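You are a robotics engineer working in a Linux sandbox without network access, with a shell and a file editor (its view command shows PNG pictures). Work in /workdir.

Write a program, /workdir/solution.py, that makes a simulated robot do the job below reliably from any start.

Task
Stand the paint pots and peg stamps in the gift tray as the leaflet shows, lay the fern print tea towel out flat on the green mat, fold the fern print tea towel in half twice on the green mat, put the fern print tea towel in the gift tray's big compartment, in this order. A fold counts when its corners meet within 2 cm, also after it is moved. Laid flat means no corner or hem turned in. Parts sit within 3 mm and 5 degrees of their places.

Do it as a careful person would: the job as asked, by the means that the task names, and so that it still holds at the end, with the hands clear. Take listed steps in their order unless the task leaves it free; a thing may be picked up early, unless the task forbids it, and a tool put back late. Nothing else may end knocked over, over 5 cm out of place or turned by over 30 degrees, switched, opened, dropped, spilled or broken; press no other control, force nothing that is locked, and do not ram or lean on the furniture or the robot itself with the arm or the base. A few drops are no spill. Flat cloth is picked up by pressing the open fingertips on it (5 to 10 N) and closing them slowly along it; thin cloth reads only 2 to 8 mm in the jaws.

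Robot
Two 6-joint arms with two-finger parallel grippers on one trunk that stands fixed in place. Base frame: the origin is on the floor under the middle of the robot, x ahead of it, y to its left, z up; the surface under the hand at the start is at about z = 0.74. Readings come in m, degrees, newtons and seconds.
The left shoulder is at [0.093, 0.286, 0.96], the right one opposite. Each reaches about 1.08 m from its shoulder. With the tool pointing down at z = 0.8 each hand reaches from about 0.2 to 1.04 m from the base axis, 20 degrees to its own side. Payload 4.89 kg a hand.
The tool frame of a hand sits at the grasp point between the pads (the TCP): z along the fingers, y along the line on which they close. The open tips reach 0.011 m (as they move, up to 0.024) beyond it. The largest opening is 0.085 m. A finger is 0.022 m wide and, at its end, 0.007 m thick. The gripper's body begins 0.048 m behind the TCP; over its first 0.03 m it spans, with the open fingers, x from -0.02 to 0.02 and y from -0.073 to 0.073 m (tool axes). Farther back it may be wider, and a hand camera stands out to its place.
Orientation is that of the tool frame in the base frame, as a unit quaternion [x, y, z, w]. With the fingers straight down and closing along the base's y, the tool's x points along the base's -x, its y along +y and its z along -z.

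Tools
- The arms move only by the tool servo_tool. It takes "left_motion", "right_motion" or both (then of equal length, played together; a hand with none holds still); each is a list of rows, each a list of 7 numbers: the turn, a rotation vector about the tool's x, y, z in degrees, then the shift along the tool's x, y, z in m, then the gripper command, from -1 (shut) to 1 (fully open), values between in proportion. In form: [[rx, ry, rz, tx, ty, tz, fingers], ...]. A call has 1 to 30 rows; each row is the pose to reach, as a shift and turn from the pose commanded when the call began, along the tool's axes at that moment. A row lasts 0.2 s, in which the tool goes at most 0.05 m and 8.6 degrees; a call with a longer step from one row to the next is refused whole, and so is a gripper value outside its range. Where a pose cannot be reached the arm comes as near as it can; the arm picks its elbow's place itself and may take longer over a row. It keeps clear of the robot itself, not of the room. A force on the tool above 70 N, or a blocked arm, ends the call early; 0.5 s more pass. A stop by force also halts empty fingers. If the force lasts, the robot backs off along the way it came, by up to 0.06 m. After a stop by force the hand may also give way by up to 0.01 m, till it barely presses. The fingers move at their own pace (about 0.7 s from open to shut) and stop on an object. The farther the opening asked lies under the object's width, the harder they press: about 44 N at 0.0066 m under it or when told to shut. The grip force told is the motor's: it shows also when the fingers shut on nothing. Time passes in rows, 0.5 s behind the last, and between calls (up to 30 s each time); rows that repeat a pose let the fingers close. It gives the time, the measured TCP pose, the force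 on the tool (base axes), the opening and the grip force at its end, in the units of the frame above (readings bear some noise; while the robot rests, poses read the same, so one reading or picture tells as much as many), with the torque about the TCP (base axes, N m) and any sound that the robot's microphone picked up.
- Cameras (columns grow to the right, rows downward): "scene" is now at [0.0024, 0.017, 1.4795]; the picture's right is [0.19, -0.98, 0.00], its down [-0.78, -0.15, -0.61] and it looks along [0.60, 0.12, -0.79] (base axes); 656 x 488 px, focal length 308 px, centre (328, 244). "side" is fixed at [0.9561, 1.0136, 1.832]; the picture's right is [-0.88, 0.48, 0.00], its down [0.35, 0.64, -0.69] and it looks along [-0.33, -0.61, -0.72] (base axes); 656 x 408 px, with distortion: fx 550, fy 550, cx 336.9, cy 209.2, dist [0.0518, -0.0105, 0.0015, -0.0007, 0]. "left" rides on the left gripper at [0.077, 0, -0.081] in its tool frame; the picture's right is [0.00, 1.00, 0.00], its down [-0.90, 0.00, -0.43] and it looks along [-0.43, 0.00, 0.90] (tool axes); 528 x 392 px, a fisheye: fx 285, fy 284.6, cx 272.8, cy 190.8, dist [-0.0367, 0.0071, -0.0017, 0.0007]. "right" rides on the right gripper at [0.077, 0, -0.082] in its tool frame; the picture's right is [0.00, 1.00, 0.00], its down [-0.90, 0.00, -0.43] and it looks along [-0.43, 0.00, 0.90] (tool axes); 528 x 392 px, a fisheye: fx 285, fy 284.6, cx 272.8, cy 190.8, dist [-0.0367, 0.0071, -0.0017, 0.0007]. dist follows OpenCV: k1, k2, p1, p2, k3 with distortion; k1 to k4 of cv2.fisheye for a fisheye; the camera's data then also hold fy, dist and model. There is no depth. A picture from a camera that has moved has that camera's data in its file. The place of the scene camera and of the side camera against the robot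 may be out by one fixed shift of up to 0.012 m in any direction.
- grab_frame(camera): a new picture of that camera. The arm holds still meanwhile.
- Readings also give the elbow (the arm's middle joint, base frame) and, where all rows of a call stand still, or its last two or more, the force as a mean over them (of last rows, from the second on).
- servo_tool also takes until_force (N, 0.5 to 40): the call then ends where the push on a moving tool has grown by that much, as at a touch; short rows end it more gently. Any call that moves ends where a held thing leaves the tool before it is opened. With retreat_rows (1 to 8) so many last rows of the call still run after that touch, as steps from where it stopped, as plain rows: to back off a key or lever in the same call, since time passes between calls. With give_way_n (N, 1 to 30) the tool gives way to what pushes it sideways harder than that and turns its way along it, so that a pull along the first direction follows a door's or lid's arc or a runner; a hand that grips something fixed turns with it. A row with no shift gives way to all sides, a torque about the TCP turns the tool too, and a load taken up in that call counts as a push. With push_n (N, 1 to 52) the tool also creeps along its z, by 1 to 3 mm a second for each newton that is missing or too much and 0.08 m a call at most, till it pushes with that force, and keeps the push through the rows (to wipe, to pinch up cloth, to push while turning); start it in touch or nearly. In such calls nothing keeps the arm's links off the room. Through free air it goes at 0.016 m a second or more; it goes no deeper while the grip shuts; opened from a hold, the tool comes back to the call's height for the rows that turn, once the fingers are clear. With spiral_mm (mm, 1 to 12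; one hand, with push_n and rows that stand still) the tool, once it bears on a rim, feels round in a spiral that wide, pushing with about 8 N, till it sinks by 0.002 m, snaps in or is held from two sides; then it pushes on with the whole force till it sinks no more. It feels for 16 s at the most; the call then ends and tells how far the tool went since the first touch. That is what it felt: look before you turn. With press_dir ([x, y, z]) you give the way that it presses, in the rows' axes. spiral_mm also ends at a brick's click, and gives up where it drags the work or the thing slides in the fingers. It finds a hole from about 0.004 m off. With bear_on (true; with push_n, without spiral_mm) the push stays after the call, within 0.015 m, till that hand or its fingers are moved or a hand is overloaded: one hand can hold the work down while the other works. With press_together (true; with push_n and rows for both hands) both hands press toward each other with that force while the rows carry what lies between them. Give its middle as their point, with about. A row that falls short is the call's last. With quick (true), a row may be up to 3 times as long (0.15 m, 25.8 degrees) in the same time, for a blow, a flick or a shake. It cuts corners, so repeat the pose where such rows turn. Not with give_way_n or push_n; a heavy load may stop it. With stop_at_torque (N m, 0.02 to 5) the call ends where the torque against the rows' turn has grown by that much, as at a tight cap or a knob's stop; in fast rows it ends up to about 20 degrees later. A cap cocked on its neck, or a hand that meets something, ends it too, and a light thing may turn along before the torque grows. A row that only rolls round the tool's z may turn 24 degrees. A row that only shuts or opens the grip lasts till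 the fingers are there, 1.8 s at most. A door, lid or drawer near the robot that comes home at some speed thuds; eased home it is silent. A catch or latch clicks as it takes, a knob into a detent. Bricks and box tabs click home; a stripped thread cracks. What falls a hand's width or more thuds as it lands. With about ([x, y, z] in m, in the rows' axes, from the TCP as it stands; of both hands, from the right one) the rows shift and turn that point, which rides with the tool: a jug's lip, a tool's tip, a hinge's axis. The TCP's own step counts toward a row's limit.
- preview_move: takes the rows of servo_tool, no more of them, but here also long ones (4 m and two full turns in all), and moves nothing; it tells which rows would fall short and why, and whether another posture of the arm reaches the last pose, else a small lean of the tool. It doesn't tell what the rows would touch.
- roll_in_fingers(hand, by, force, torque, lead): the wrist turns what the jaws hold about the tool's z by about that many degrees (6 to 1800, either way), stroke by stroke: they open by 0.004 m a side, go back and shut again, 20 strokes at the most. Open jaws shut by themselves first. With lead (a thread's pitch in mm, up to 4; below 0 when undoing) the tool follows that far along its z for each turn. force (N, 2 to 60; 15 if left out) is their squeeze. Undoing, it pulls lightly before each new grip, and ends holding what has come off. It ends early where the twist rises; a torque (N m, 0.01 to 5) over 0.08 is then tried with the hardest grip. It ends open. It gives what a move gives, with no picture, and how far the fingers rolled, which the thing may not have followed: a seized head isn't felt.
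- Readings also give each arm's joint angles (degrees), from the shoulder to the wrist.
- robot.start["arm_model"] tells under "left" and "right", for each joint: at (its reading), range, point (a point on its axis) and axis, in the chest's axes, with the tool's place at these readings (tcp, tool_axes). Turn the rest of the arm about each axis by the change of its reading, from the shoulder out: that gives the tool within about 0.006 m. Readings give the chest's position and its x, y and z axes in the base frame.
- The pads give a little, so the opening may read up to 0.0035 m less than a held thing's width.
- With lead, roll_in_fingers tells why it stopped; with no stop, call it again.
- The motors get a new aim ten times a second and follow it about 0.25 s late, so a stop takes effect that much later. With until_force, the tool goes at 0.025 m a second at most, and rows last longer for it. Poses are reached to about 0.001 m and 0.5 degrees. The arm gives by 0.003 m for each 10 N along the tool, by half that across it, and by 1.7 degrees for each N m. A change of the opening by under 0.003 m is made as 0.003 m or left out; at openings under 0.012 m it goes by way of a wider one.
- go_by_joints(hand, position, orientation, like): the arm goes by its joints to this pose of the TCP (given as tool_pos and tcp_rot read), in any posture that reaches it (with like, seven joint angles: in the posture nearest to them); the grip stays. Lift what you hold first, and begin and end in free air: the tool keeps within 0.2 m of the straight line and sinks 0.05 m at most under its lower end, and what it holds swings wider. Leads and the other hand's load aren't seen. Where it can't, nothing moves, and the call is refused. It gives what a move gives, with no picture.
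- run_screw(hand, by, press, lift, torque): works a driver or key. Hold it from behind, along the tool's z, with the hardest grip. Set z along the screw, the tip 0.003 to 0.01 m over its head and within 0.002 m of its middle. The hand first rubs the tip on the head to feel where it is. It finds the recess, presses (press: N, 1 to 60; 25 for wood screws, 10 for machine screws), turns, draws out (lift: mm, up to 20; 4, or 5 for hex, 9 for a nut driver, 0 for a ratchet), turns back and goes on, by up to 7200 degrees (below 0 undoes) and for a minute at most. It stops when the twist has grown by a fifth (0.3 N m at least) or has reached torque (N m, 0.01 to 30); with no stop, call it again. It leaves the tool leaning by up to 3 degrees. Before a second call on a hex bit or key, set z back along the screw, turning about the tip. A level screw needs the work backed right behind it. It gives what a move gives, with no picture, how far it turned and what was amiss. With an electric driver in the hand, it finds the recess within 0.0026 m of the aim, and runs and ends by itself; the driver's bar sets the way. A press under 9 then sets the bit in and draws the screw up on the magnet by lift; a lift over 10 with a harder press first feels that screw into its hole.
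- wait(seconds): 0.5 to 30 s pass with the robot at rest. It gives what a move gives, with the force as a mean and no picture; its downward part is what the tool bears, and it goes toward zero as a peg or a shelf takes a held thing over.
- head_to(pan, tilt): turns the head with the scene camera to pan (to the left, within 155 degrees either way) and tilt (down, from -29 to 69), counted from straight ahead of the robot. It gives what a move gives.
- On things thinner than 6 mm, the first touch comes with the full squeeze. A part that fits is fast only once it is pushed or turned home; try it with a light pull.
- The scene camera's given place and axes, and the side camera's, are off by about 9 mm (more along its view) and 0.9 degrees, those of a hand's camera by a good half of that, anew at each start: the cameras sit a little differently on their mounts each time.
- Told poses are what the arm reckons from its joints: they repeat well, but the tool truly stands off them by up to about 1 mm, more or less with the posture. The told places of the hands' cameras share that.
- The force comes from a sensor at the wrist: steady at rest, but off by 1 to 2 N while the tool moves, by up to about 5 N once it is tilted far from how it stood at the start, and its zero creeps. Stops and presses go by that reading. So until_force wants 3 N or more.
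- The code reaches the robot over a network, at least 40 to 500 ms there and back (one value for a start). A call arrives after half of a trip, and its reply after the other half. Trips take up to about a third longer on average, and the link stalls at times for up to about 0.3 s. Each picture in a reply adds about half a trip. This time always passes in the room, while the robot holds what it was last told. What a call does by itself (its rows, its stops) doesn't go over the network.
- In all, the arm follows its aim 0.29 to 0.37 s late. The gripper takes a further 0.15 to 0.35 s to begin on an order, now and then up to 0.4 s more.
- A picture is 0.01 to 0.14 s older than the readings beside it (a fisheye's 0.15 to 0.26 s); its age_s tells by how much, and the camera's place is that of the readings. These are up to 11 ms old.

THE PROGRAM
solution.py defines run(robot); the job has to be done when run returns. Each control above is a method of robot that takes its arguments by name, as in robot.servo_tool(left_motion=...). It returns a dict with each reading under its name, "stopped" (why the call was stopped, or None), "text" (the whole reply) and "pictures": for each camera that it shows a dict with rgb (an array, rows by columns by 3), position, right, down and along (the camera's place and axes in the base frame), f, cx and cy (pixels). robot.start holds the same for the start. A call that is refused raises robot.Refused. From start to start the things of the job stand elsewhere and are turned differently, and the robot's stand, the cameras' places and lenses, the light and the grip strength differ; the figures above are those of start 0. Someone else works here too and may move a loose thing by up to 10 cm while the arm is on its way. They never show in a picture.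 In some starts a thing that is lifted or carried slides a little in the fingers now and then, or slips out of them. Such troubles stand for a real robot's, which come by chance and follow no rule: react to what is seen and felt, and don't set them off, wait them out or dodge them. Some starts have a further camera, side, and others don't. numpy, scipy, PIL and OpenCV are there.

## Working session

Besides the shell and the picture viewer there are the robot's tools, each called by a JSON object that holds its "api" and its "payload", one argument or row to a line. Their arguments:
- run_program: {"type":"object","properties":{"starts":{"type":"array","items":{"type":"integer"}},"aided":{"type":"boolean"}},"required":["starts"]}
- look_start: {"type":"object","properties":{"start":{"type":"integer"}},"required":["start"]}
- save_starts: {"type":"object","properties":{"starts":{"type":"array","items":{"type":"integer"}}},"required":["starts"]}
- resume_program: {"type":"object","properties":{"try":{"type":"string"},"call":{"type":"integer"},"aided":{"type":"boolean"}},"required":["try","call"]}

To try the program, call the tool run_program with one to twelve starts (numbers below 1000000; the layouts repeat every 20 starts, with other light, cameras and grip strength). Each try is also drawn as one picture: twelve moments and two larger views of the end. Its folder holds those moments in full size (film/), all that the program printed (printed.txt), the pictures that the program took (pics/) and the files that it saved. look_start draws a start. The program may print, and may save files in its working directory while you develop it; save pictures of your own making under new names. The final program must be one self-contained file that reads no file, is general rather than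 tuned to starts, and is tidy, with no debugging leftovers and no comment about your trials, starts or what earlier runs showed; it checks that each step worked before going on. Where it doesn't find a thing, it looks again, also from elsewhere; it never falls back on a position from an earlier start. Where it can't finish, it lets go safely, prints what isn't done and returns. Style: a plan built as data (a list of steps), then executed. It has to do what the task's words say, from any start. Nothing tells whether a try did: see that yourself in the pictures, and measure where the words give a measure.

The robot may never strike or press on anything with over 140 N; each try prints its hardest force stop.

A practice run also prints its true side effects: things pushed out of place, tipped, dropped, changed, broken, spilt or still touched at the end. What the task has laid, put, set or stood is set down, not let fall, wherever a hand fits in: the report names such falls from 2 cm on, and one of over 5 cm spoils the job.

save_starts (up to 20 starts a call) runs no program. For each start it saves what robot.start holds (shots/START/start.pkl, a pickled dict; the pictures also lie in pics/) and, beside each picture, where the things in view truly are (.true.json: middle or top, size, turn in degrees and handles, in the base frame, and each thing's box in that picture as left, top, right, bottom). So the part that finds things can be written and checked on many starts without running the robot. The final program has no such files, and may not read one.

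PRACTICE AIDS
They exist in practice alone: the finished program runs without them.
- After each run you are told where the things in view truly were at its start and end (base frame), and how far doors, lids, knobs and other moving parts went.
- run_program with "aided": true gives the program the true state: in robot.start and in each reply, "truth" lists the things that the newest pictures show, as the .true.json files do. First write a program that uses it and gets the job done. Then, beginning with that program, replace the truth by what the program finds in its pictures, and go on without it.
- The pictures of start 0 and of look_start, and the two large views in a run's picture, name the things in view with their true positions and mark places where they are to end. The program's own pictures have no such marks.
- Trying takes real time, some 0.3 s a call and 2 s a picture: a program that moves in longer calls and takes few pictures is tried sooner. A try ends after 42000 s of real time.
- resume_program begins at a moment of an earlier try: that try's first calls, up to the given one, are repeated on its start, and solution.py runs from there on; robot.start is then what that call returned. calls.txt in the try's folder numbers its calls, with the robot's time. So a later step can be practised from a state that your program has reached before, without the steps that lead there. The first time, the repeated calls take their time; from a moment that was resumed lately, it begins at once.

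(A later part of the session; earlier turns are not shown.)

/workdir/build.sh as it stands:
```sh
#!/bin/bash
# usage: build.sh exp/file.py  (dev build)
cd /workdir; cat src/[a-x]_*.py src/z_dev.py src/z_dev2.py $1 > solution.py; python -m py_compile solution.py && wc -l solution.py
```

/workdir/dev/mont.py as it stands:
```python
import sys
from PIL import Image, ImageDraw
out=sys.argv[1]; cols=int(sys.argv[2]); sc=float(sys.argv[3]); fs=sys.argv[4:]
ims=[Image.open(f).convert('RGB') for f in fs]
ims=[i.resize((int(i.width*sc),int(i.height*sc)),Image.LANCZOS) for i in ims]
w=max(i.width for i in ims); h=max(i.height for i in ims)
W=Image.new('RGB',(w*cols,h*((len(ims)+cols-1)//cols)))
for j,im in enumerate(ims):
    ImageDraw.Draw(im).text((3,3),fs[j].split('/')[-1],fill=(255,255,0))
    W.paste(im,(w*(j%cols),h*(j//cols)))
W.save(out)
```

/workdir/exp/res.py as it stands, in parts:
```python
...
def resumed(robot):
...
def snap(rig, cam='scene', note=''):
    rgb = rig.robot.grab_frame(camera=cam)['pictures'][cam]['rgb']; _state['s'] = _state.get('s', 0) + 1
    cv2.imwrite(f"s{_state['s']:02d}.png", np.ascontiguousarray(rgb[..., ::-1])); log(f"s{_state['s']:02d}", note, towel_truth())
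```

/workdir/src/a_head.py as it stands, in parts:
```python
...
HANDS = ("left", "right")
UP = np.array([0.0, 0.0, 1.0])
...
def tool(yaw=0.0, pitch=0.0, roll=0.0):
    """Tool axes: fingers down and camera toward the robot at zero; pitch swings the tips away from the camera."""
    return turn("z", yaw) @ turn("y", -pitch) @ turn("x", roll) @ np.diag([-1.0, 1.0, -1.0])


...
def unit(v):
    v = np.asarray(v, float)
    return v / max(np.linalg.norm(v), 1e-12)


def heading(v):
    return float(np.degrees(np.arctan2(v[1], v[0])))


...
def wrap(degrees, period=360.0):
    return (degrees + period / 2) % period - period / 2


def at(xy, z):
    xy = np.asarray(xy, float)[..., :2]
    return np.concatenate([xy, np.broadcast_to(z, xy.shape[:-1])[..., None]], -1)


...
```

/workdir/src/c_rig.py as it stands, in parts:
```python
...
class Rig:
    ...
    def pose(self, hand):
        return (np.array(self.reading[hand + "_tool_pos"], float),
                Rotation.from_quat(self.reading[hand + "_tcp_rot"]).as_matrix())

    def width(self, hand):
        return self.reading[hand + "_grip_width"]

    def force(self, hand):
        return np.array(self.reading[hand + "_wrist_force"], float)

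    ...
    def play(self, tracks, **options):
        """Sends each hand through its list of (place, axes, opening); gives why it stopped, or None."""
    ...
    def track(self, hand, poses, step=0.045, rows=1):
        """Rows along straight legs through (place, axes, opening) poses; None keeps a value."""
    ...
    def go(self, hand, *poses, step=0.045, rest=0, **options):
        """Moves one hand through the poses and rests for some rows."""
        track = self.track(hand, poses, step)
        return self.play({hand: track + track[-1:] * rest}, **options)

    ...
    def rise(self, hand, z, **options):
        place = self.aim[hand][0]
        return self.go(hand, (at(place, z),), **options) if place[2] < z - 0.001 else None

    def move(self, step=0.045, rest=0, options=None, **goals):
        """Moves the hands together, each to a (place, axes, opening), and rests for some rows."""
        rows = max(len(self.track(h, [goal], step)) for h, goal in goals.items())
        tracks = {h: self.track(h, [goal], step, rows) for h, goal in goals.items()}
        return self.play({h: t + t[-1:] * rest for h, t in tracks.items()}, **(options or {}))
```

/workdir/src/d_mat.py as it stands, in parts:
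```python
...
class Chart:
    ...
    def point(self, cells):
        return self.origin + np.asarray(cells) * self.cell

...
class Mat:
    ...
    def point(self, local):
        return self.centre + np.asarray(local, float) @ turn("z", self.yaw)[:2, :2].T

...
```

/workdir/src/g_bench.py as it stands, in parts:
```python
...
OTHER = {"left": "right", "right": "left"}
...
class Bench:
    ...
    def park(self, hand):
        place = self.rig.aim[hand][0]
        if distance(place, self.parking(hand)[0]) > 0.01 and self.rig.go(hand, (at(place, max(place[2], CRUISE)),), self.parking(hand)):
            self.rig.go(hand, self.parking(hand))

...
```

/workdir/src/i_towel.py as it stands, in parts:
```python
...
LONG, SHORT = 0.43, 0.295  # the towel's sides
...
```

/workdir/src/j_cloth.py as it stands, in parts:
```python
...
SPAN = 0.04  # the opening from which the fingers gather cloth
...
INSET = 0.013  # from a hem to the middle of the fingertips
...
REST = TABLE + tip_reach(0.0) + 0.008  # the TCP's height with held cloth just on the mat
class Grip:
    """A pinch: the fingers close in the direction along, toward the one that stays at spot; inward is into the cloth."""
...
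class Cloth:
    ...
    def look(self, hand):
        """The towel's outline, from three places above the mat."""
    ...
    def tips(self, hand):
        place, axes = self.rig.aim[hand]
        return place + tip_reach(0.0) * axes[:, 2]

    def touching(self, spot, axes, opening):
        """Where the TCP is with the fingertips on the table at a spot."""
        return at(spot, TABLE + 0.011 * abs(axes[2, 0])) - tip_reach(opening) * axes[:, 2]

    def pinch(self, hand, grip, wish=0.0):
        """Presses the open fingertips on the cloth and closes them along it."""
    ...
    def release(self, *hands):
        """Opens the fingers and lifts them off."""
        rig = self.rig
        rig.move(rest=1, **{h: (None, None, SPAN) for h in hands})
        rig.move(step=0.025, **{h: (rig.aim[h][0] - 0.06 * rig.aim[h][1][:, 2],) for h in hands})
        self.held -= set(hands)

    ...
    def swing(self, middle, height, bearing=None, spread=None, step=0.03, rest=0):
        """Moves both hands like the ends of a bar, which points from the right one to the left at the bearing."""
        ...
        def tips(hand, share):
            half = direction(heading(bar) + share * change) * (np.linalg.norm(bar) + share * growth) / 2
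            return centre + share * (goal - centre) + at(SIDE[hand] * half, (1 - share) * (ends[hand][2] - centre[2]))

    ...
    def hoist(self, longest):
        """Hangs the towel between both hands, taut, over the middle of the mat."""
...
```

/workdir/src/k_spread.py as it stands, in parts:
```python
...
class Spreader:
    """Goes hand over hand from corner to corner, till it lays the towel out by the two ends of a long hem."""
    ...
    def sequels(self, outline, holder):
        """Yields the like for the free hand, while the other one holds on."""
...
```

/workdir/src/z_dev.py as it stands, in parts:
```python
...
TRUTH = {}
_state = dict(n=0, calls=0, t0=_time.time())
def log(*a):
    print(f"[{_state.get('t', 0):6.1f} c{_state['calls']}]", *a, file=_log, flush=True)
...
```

{"api": "resume_program", "payload": {
  "try": "021_start4",
  "call": 75,
  "aided": true
}}

```text
start 4: the program ran to its end; ended at 169 s after 23 calls; force stops 0; side effects: none; picture: runs/023_start4/film.png
truly, at the start (base frame, m): gift tray middle [0.587, 0.496, 0.754], turned -75.0 degrees; teal fabric paint pot middle [0.572, -0.236, 0.771], turned -7.0 degrees; yellow fabric paint pot middle [0.462, -0.217, 0.771], turned -4.0 degrees; pink fabric paint pot middle [0.615, -0.414, 0.758], turned -3.0 degrees; blue fabric paint pot middle [0.68, -0.33, 0.771], turned -90.0 degrees; green peg stamp middle [0.564, -0.349, 0.771], turned -86.0 degrees; red peg stamp middle [0.68, -0.25, 0.771], turned 130.0 degrees; black peg stamp middle [0.611, -0.308, 0.771], turned -166.0 degrees; fern print tea towel middle [0.616, 0.024, 0.76], its own corners [[0.723, 0.07, 0.748], [0.658, -0.019, 0.741], [0.546, -0.062, 0.741], [0.553, 0.159, 0.741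]], 24% lying open; green mat top [0.575, 0.07, 0.74], turned -90.0 degrees; gift tray's big compartment top [0.529, 0.48, 0.745], turned -75.0 degrees; small parts board middle [0.585, -0.29, 0.744], turned -90.0 degrees
truly, at the end (base frame, m): gift tray middle [0.587, 0.496, 0.754], turned -75.0 degrees; teal fabric paint pot middle [0.572, -0.236, 0.771], turned -7.0 degrees; yellow fabric paint pot middle [0.462, -0.217, 0.771], turned -4.0 degrees; pink fabric paint pot middle [0.615, -0.414, 0.758], turned -3.0 degrees; blue fabric paint pot middle [0.68, -0.33, 0.771], turned -90.0 degrees; green peg stamp middle [0.564, -0.349, 0.771], turned -86.0 degrees; red peg stamp middle [0.68, -0.25, 0.771], turned 130.0 degrees; black peg stamp middle [0.611, -0.308, 0.771], turned -166.0 degrees; fern print tea towel middle [0.586, 0.05, 0.741], its own corners [[0.726, 0.265, 0.741], [0.722, -0.154, 0.741], [0.446, -0.165, 0.741], [0.439, 0.265, 0.742]], 98% lying open; green mat top [0.575, 0.07, 0.74], turned -90.0 degrees; gift tray's big compartment top [0.529, 0.48, 0.745], turned -75.0 degrees; gift set leaflet middle [0.93, 0.107, 0.873], turned -89.0 degrees
t 168.5 real 446
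```

```bash
cd /workdir && grep -v '  pic' runs/022_start7/log.txt | cut -c1-220; grep -v '  pic' runs/023_start4/log.txt | cut -c1-220; python - <<'E'
import cv2, numpy as np
ims=[cv2.resize(cv2.imread(f'runs/022_start7/s0{k}.png')[120:420,150:450],None,fx=1.2,fy=1.2) for k in range(1,5)]
ims2=[cv2.resize(cv2.imread(f'runs/023_start4/s0{k}.png'),(480,356)) for k in range(1,4)]
cv2.imwrite('dev/m.png',np.vstack([np.hstack(ims),np.hstack(ims2)]))
E
```

```text
[ 114.4 c0] resumed 021_start7:56 114.4 {'right', 'left'}
[ 123.7 c4]    stop: stopped in row 11 (left hand): touch  ([0.676, 0.254, 1.1429], [-0.3, -2.5, 0.3], 0.0025) ([0.6755, -0.113, 1.1434], [-0.2, 2.4, -0.6], 0.0037)
[ 124.7 c5] stretch 0.325 -> 0.363 of 0.500 {'left': (0.0025, -1.7), 'right': (0.0031, 1.3)}
[ 124.7 c6] s01 hoisted T [[687, 260, 1105], [703, -102, 1109], [685, 50, 1014], [624, 265, 889]] open 0.22 top 1.144 sides [362, 180, 256, 225]
[ 129.6 c8] s02 vertical T [[688, 260, 1105], [702, -101, 1109], [691, 52, 1012], [615, 268, 891]] open 0.23 top 1.144 sides [361, 181, 259, 226]
[ 136.2 c10] s03 horizontal T [[688, 260, 1105], [703, -101, 1109], [685, 57, 1019], [618, 263, 884]] open 0.23 top 1.144 sides [361, 183, 255, 232]
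[ 141.2 c12] s04 fast vertical T [[688, 260, 1106], [703, -101, 1109], [694, 58, 1019], [633, 262, 881]] open 0.22 top 1.144 sides [361, 183, 254, 232]
[ 154.8 c18] s05 laid T [[816, 268, 741], [833, -102, 741], [739, 65, 741], [536, 251, 760]] open 0.48 top 0.773 sides [370, 192, 276, 281]
[ 154.8 c18] smooth_out ()
[ 173.4 c29] o01 area 0.51 [0.7, 3.2, 3.4, 6.7] [277. 427.] T [[822, 284, 741], [829, -134, 741], [741, 61, 741], [548, 254, 765]] open 0.51 top 0.77 sides [418, 214, 274, 277]
[ 139.2 c0] resumed 021_start4:75 139.2 set()
[ 139.2 c1] s01  T [[714, 282, 741], [702, -134, 741], [431, -145, 741], [426, 287, 742]] open 0.99 top 0.749 sides [416, 271, 432, 288]
[ 152.8 c9] s02 rub T [[714, 282, 741], [696, -127, 741], [431, -145, 741], [426, 287, 742]] open 0.98 top 0.752 sides [409, 266, 432, 288]
[ 161.9 c16] s03 rub T [[726, 265, 741], [722, -154, 741], [446, -165, 741], [439, 265, 742]] open 0.98 top 0.749 sides [419, 276, 430, 287]
[ 168.5 c23] o01 area 1.00 [0.2, 0.3, 0.9, 3.3] [299. 439.] T [[726, 265, 741], [722, -154, 741], [446, -165, 741], [439, 265, 742]] open 0.98 top 0.749 sides [419, 276, 430, 287]
```

View /workdir/dev/m.png

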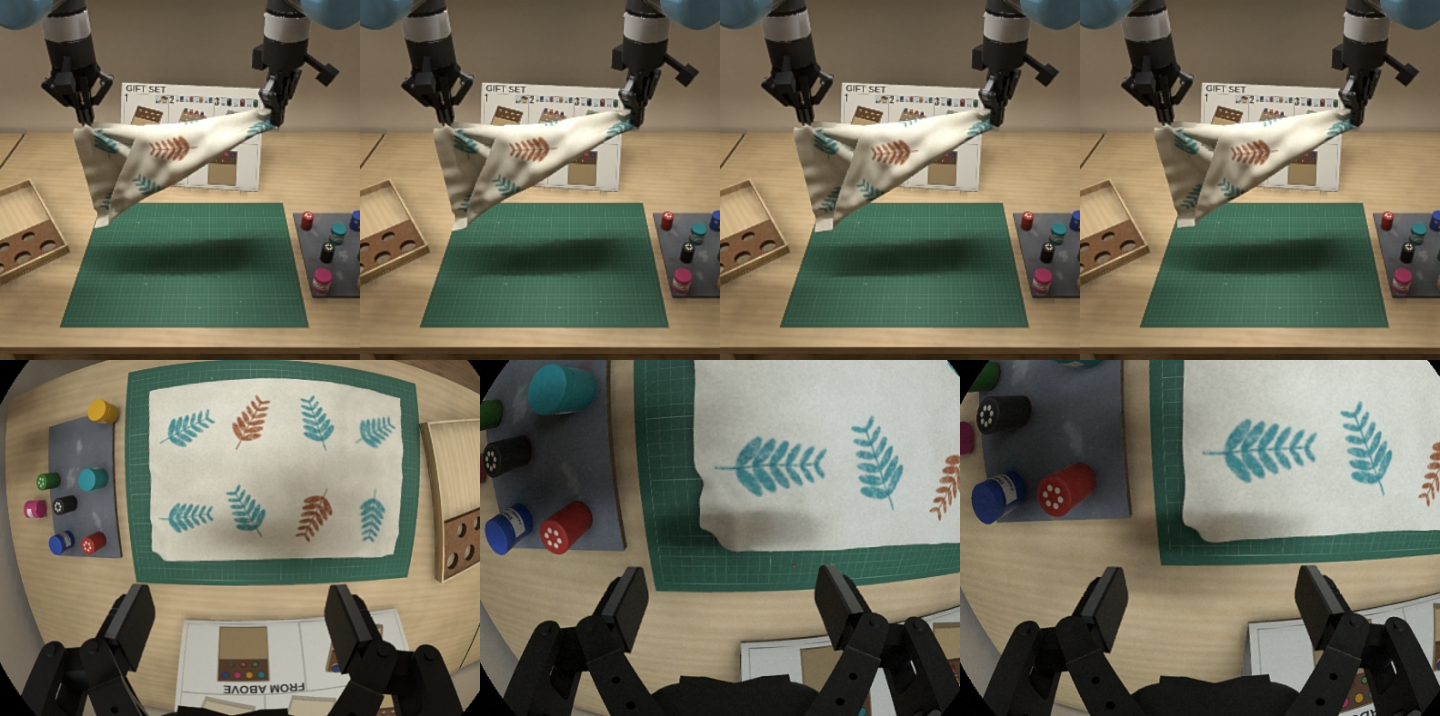

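```bash
cd /workdir && cat > exp/r2.py <<'E'

def corners():
    return np.array(TRUTH['fern print tea towel']['own_corners'])[:, :2]

@guarded
def run(robot):
    name, bench, rig, cloth = resumed(robot)
    snap(rig, 'left'); bench.park('left')
    _state['o'] = 0; cloth.look('right')
    C = corners(); along = unit(C[0] - C[1] + [0.0, 0.0]); along = unit(C[3] - C[2]); inw = unit(C[3] - C[0])
    tip = C[0] - 0.435 * along - 0.003 * inw
    g = Grip(tip + 0.10 * along + INSET * inw, along, inw)
    cloth.pinch('right', g); snap(rig, 'right', 'pinched')
    rig.rise('right', 0.87); snap(rig, 'right', 'lifted')
    p = rig.aim['right'][0]
    rig.go('right', (p, tool(50)), rest=2); snap(rig, 'right', 'turned')
    rig.go('right', (p, tool(-50)), rest=2); snap(rig, 'right', 'turned')
    rig.go('right', (p, tool(0)), rest=2)
    rig.go('right', (at(p, REST),), step=0.02); snap(rig, 'right', 'down')
    cloth.release('right'); snap(rig, 'right', 'released')
E
cat exp/res.py exp/r2.py > exp/_r.py; ./build.sh exp/_r.py
```

```text
1736 solution.py
```

{"api": "resume_program", "payload": {
  "try": "021_start4",
  "call": 75,
  "aided": true
}}

```text
start 4: the program ran to its end; ended at 183 s after 25 calls; force stops 0; side effects: none; picture: runs/024_start4/film.png
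truly, at the start (base frame, m): gift tray middle [0.587, 0.496, 0.754], turned -75.0 degrees; teal fabric paint pot middle [0.572, -0.236, 0.771], turned -7.0 degrees; yellow fabric paint pot middle [0.462, -0.217, 0.771], turned -4.0 degrees; pink fabric paint pot middle [0.615, -0.414, 0.758], turned -3.0 degrees; blue fabric paint pot middle [0.68, -0.33, 0.771], turned -90.0 degrees; green peg stamp middle [0.564, -0.349, 0.771], turned -86.0 degrees; red peg stamp middle [0.68, -0.25, 0.771], turned 130.0 degrees; black peg stamp middle [0.611, -0.308, 0.771], turned -166.0 degrees; fern print tea towel middle [0.616, 0.024, 0.76], its own corners [[0.723, 0.07, 0.748], [0.658, -0.019, 0.741], [0.546, -0.062, 0.741], [0.553, 0.159, 0.741]], 24% lying open; green mat top [0.575, 0.07, 0.74], turned -90.0 degrees; gift tray's big compartment top [0.529, 0.48, 0.745], turned -75.0 degrees; small parts board middle [0.585, -0.29, 0.744], turned -90.0 degrees
truly, at the end (base frame, m): gift tray middle [0.587, 0.496, 0.754], turned -75.0 degrees; teal fabric paint pot middle [0.572, -0.236, 0.771], turned -7.0 degrees; yellow fabric paint pot middle [0.462, -0.217, 0.771], turned -4.0 degrees; pink fabric paint pot middle [0.615, -0.414, 0.758], turned -3.0 degrees; blue fabric paint pot middle [0.68, -0.33, 0.771], turned -90.0 degrees; green peg stamp middle [0.564, -0.349, 0.771], turned -86.0 degrees; red peg stamp middle [0.68, -0.25, 0.771], turned 130.0 degrees; black peg stamp middle [0.611, -0.308, 0.771], turned -166.0 degrees; fern print tea towel middle [0.598, 0.051, 0.746], its own corners [[0.744, 0.244, 0.742], [0.7, -0.065, 0.75], [0.514, -0.163, 0.741], [0.454, 0.255, 0.742]], 82% lying open; green mat top [0.575, 0.07, 0.74], turned -90.0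 degrees; gift tray's big compartment top [0.529, 0.48, 0.745], turned -75.0 degrees; gift set leaflet middle [0.93, 0.107, 0.873], turned -89.0 degrees; small parts board middle [0.585, -0.29, 0.744], turned -90.0 degrees
t 183.4 real 119
```

```bash
cd /workdir && d=$(ls -d runs/* | tail -1); grep -v '  pic' $d/log.txt | cut -c1-200; python dev/mont.py dev/m.png 3 1.0 $d/s0[2-7].png
```

```text
[ 139.2 c0] resumed 021_start4:75 139.2 set()
[ 139.2 c1] s01  T [[714, 282, 741], [702, -134, 741], [431, -145, 741], [426, 287, 742]] open 0.99 top 0.749 sides [416, 271, 432, 288]
[ 149.0 c8] o01 area 1.00 [0.1, 0.3, 1.0, 2.7] [301. 438.] T [[714, 282, 741], [702, -134, 741], [431, -145, 741], [426, 287, 742]] open 0.99 top 0.749 sides [416, 271, 432, 288]
[ 167.3 c12] pinch right [707.9 -52.8] yaw 1 tilt 0 w 0.0027 took 18
[ 167.3 c13] s02 pinched T [[719, 276, 741], [714, -102, 741], [435, -149, 741], [431, 285, 742]] open 0.95 top 0.757 sides [378, 283, 434, 288]
[ 168.7 c15] s03 lifted T [[735, 258, 741], [699, -43, 793], [484, -166, 741], [444, 264, 742]] open 0.84 top 0.857 sides [308, 253, 432, 291]
[ 171.3 c17] s04 turned T [[744, 244, 741], [709, -56, 792], [489, -171, 741], [453, 255, 742]] open 0.84 top 0.857 sides [306, 253, 428, 291]
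[ 175.0 c19] s05 turned T [[744, 244, 742], [710, -39, 793], [514, -163, 741], [454, 255, 742]] open 0.8 top 0.857 sides [290, 238, 422, 290]
[ 179.2 c22] s06 down T [[744, 244, 742], [700, -60, 747], [514, -163, 741], [454, 255, 742]] open 0.81 top 0.79 sides [307, 213, 422, 290]
[ 183.4 c25] s07 released T [[744, 244, 742], [700, -65, 750], [514, -163, 741], [454, 255, 742]] open 0.82 top 0.793 sides [312, 210, 422, 290]
```

View /workdir/dev/m.png

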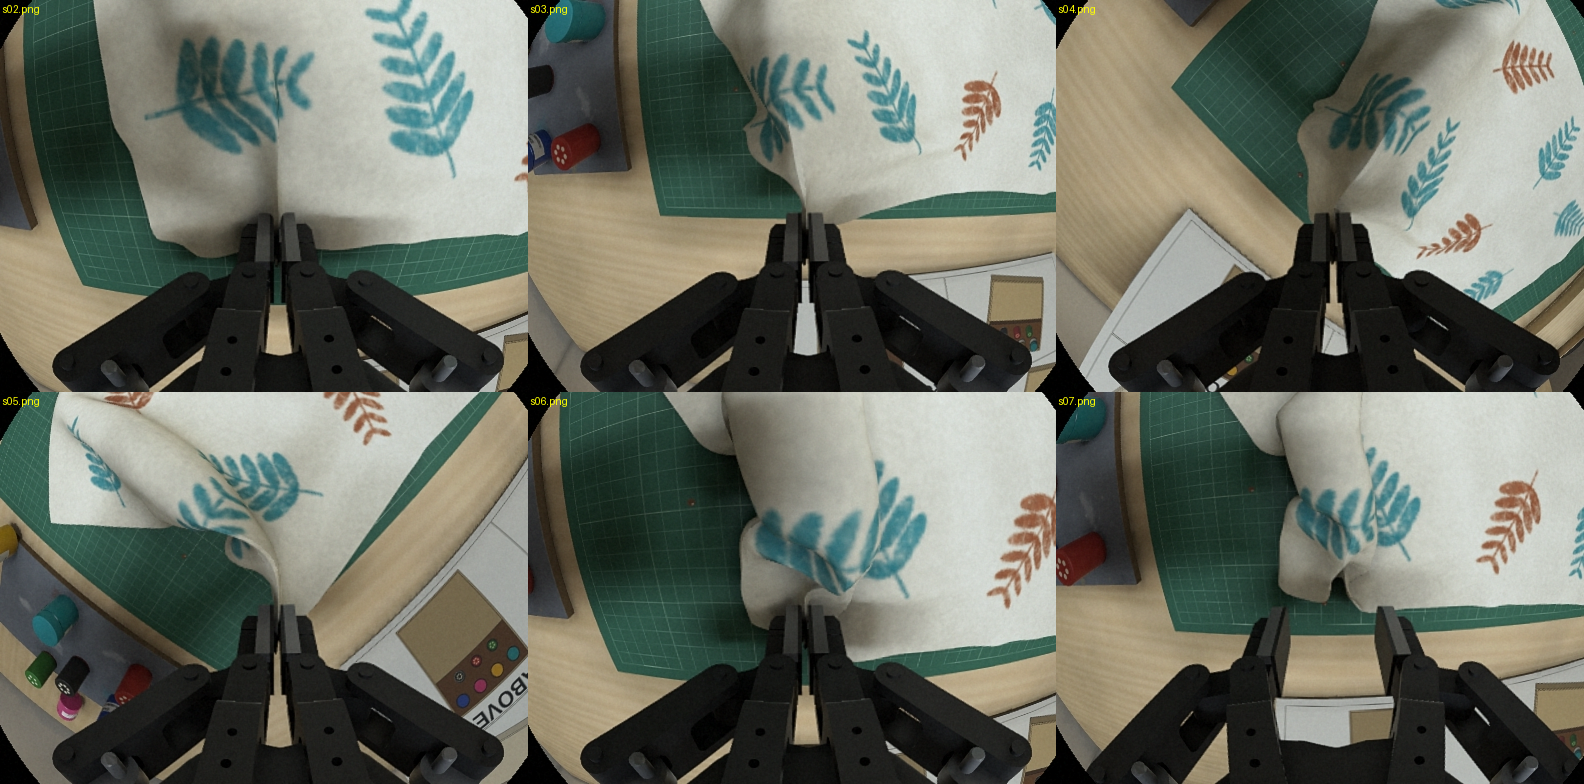

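```bash
cd /workdir && python dev/mkres.py 021_start0:73 && cat > exp/r3.py <<'E'

def rel(rig, hand, k, note):
    snap(rig, hand, note)
    c = np.array(TRUTH['fern print tea towel']['own_corners'][k]); p, a = rig.pose(hand)
    log('      corner', 'abcd'[k], 'in tool', (a.T @ (c - p)) * 1000 - [0, 0, 23.5], 'w', rig.width(hand), 'F', rig.force(hand))

@guarded
def run(robot):
    name, bench, rig, cloth = resumed(robot)
    sp = Spreader(cloth); o = cloth.look('right')
    cost, grips, by_hem = min(sp.sequels(o, 'left'), key=lambda x: x[0]); g = grips['right']
    b = np.array(TRUTH['fern print tea towel']['own_corners'][1])
    log('b from spot', (b[:2] - g.spot) @ g.along, (b[:2] - g.spot) @ g.inward)
    bar = cloth.tips('left')[:2] - g.spot
    cloth.pinch('right', g, wrap(heading(bar) - 90)); rel(rig, 'right', 1, 'pinched')
    cloth.hoist(0.5); rel(rig, 'right', 1, 'hoisted'); rel(rig, 'left', 0, 'hoisted')
    depth = SHORT - INSET; mat = bench.mat
    for ahead, height, step, rest in ((-0.27, 0.34, 0.03, 3), (-0.27, 0.25, 0.03, 0), (-0.14, 0.24, 0.025, 0), (0.085, 0.03, 0.025, 0), (0.13, 0.008, 0.015, 0)):
        cloth.swing(mat.point([ahead, 0]), height, step=step, rest=rest)
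    rel(rig, 'right', 1, 'laid')
    spots = {h: cloth.tips(h)[:2] for h in HANDS}
    outward = {h: unit(spots[h] - spots[OTHER[h]]) for h in HANDS}
    rig.move(**{h: (cloth.touching(spots[h], rig.aim[h][1], 0.0) + 0.0005 * UP,) for h in HANDS}); rel(rig, 'right', 1, 'down')
    for opening in np.linspace(0, SPAN, 5)[1:]:
        rig.play({h: rig.track(h, [(cloth.touching(spots[h] + outward[h] * opening / 2, rig.aim[h][1], opening),), (None, None, opening)]) for h in HANDS})
        rel(rig, 'right', 1, 'open')
    cloth.release(*HANDS); rel(rig, 'right', 1, 'released')
    cloth.look('left')
E
cat exp/res.py exp/r3.py > exp/_r.py; ./build.sh exp/_r.py
```

```text
{'114.4': '021_start7:56', '243.6': '021_start8:111', '139.2': '021_start4:75', '188.9': '021_start17:93', '166.3': '021_start0:73'}
1744 solution.py
```

{"api": "resume_program", "payload": {
  "try": "021_start0",
  "call": 73,
  "aided": true
}}

```text
start 0: the program ran to its end; ended at 239 s after 44 calls; force stops 0; side effects: none; picture: runs/025_start0/film.png
truly, at the start (base frame, m): gift tray middle [0.612, 0.49, 0.754], turned -98.0 degrees; teal fabric paint pot middle [0.612, -0.24, 0.771], turned -87.0 degrees; yellow fabric paint pot middle [0.47, -0.307, 0.771], turned 51.0 degrees; pink fabric paint pot middle [0.711, -0.329, 0.771], turned -5.0 degrees; blue fabric paint pot middle [0.679, -0.273, 0.771], turned -115.0 degrees; green peg stamp middle [0.555, -0.323, 0.771], turned 93.0 degrees; red peg stamp middle [0.611, -0.309, 0.771], turned 152.0 degrees; black peg stamp middle [0.55, -0.244, 0.771], turned 173.0 degrees; fern print tea towel middle [0.574, -0.001, 0.761], its own corners [[0.685, 0.059, 0.75], [0.612, -0.033, 0.741], [0.479, -0.048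, 0.741], [0.48, 0.116, 0.744]], 24% lying open; green mat top [0.575, 0.07, 0.74], turned -90.0 degrees; gift tray's big compartment top [0.552, 0.498, 0.745], turned -98.0 degrees; small parts board middle [0.584, -0.282, 0.744], turned -87.0 degrees; gift set leaflet middle [0.902, 0.068, 0.873], turned -89.0 degrees
truly, at the end (base frame, m): gift tray middle [0.612, 0.49, 0.754], turned -98.0 degrees; teal fabric paint pot middle [0.612, -0.24, 0.771], turned -87.0 degrees; yellow fabric paint pot middle [0.47, -0.307, 0.771], turned 51.0 degrees; pink fabric paint pot middle [0.711, -0.329, 0.771], turned -5.0 degrees; blue fabric paint pot middle [0.679, -0.273, 0.771], turned -115.0 degrees; green peg stamp middle [0.555, -0.323, 0.771], turned 93.0 degrees; red peg stamp middle [0.611, -0.309, 0.771], turned 152.0 degrees; black peg stamp middle [0.55, -0.244, 0.771], turned 173.0 degrees; fern print tea towel middle [0.571, 0.065, 0.741], its own corners [[0.715, 0.283, 0.742], [0.703, -0.137, 0.741], [0.424, -0.152, 0.741], [0.428, 0.275, 0.745]], 98% lying open; green mat top [0.575, 0.07, 0.74], turned -90.0 degrees; gift tray's big compartment top [0.552, 0.498, 0.745], turned -98.0 degrees; small parts board middle [0.584, -0.282, 0.744], turned -87.0 degrees; gift set leaflet middle [0.902, 0.068, 0.873], turned -89.0 degrees
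t 238.8 real 803
```

```bash
cd /workdir && d=$(ls -d runs/* | tail -1); grep -v '  pic' $d/log.txt | sed 's/T \[\[.*\]\] open/open/' | cut -c1-160; python - $d <<'E'
import cv2, numpy as np, glob, sys
fs=sorted(glob.glob(sys.argv[1]+'/s*.png'))
ims=[cv2.resize(cv2.imread(f)[150:290,195:355],None,fx=2,fy=2,interpolation=cv2.INTER_CUBIC) for f in fs]
for f,i in zip(fs,ims): cv2.putText(i,f[-7:-4],(2,14),0,0.5,(0,255,255),1)
while len(ims)%5: ims.append(ims[0]*0)
cv2.imwrite('dev/m.png',np.vstack([np.hstack(ims[k:k+5]) for k in range(0,len(ims),5)]))
E
```

```text
[ 166.3 c0] resumed 021_start0:73 166.3 {'left'}
[ 173.3 c6] o01 area 0.46 [1.2, 1.3, 1.6, 1.9] [495. 202.] open 0.45 top 0.764 sides [375, 221, 335, 184]
[ 173.3 c6] b from spot -0.049781969299707116 -0.0072919370292409205
[ 187.8 c10] pinch right [549.8  22.7] yaw 26 tilt 0 w 0.0029 took 14
[ 187.8 c11] s01 pinched open 0.43 top 0.764 sides [339, 233, 331, 183]
[ 187.8 c11]       corner b in tool [-13.4 -12.9   1.3] w 0.0029 F [ 1.  -2.3  7.9]
[ 196.5 c14]    stop: stopped in row 13 (left hand): touch  ([0.5741, 0.2448, 1.1434], [-0.1, -2.6, -0.2], 0.0025) ([0.5751, -0.1047, 1.143], [0.4, 2.5, -0.7], 
[ 197.6 c15] stretch 0.298 -> 0.346 of 0.500 {'left': (0.0025, -0.8), 'right': (0.0029, 0.6)}
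[ 197.6 c16] s02 hoisted open 0.16 top 1.133 sides [364, 235, 411, 239]
[ 197.6 c16]       corner b in tool [-9.7 -4.5 16.1] w 0.0029 F [ 0.3  0.6 -0.8]
[ 197.6 c17] s03 hoisted open 0.16 top 1.133 sides [364, 235, 411, 240]
[ 197.6 c17]       corner a in tool [-7.4 12.   9.7] w 0.0025 F [-0.4 -0.8 -0.1]
[ 210.7 c23] s04 laid open 0.94 top 0.765 sides [364, 281, 430, 283]
[ 210.7 c23]       corner b in tool [ 3.6 -3.7  7.4] w 0.0029 F [ 0.1  0.9 -0.3]
[ 212.1 c25] s05 down open 0.94 top 0.759 sides [365, 281, 430, 283]
[ 212.1 c25]       corner b in tool [ 3.3 -2.9  2.7] w 0.0029 F [-0.1  0.6  2.4]
[ 214.1 c27] s06 open open 0.96 top 0.759 sides [380, 282, 428, 282]
[ 214.1 c27]       corner b in tool [ 2.8 -4.9  2.5] w 0.0097 F [0.4 2.1 9.4]
[ 216.1 c29] s07 open open 0.97 top 0.756 sides [399, 280, 428, 281]
[ 216.1 c29]       corner b in tool [ 3.7 -8.7  2.1] w 0.0199 F [ 1.7  2.  13. ]
[ 218.2 c31] s08 open open 0.98 top 0.753 sides [418, 279, 427, 280]
[ 218.2 c31]       corner b in tool [  3.2 -13.6   1.2] w 0.0308 F [ 0.9  2.1 16.1]
[ 224.6 c33] s09 open open 0.98 top 0.751 sides [430, 278, 427, 281]
[ 224.6 c33]       corner b in tool [  3.3 -16.3  -0.4] w 0.0412 F [ 1.3  2.9 17.4]
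[ 227.6 c35]    stop: stopped in row 3 (right hand): the held thing left the tool  ([0.7044, 0.2641, 0.8171], [-0.1, -0.5, -0.3], 0.0401) ([0.7044, -0.1242, 0.8
[ 227.6 c36] s10 released open 0.98 top 0.75 sides [420, 279, 427, 287]
[ 227.6 c36]       corner b in tool [  2.  -12.5  49.2] w 0.0401 F [ 0.5  0.1 -0.9]
[ 238.8 c44] o02 area 0.99 [0.5, 0.6, 0.8, 3.0] [441. 297.] open 0.98 top 0.75 sides [420, 279, 427, 287]
```

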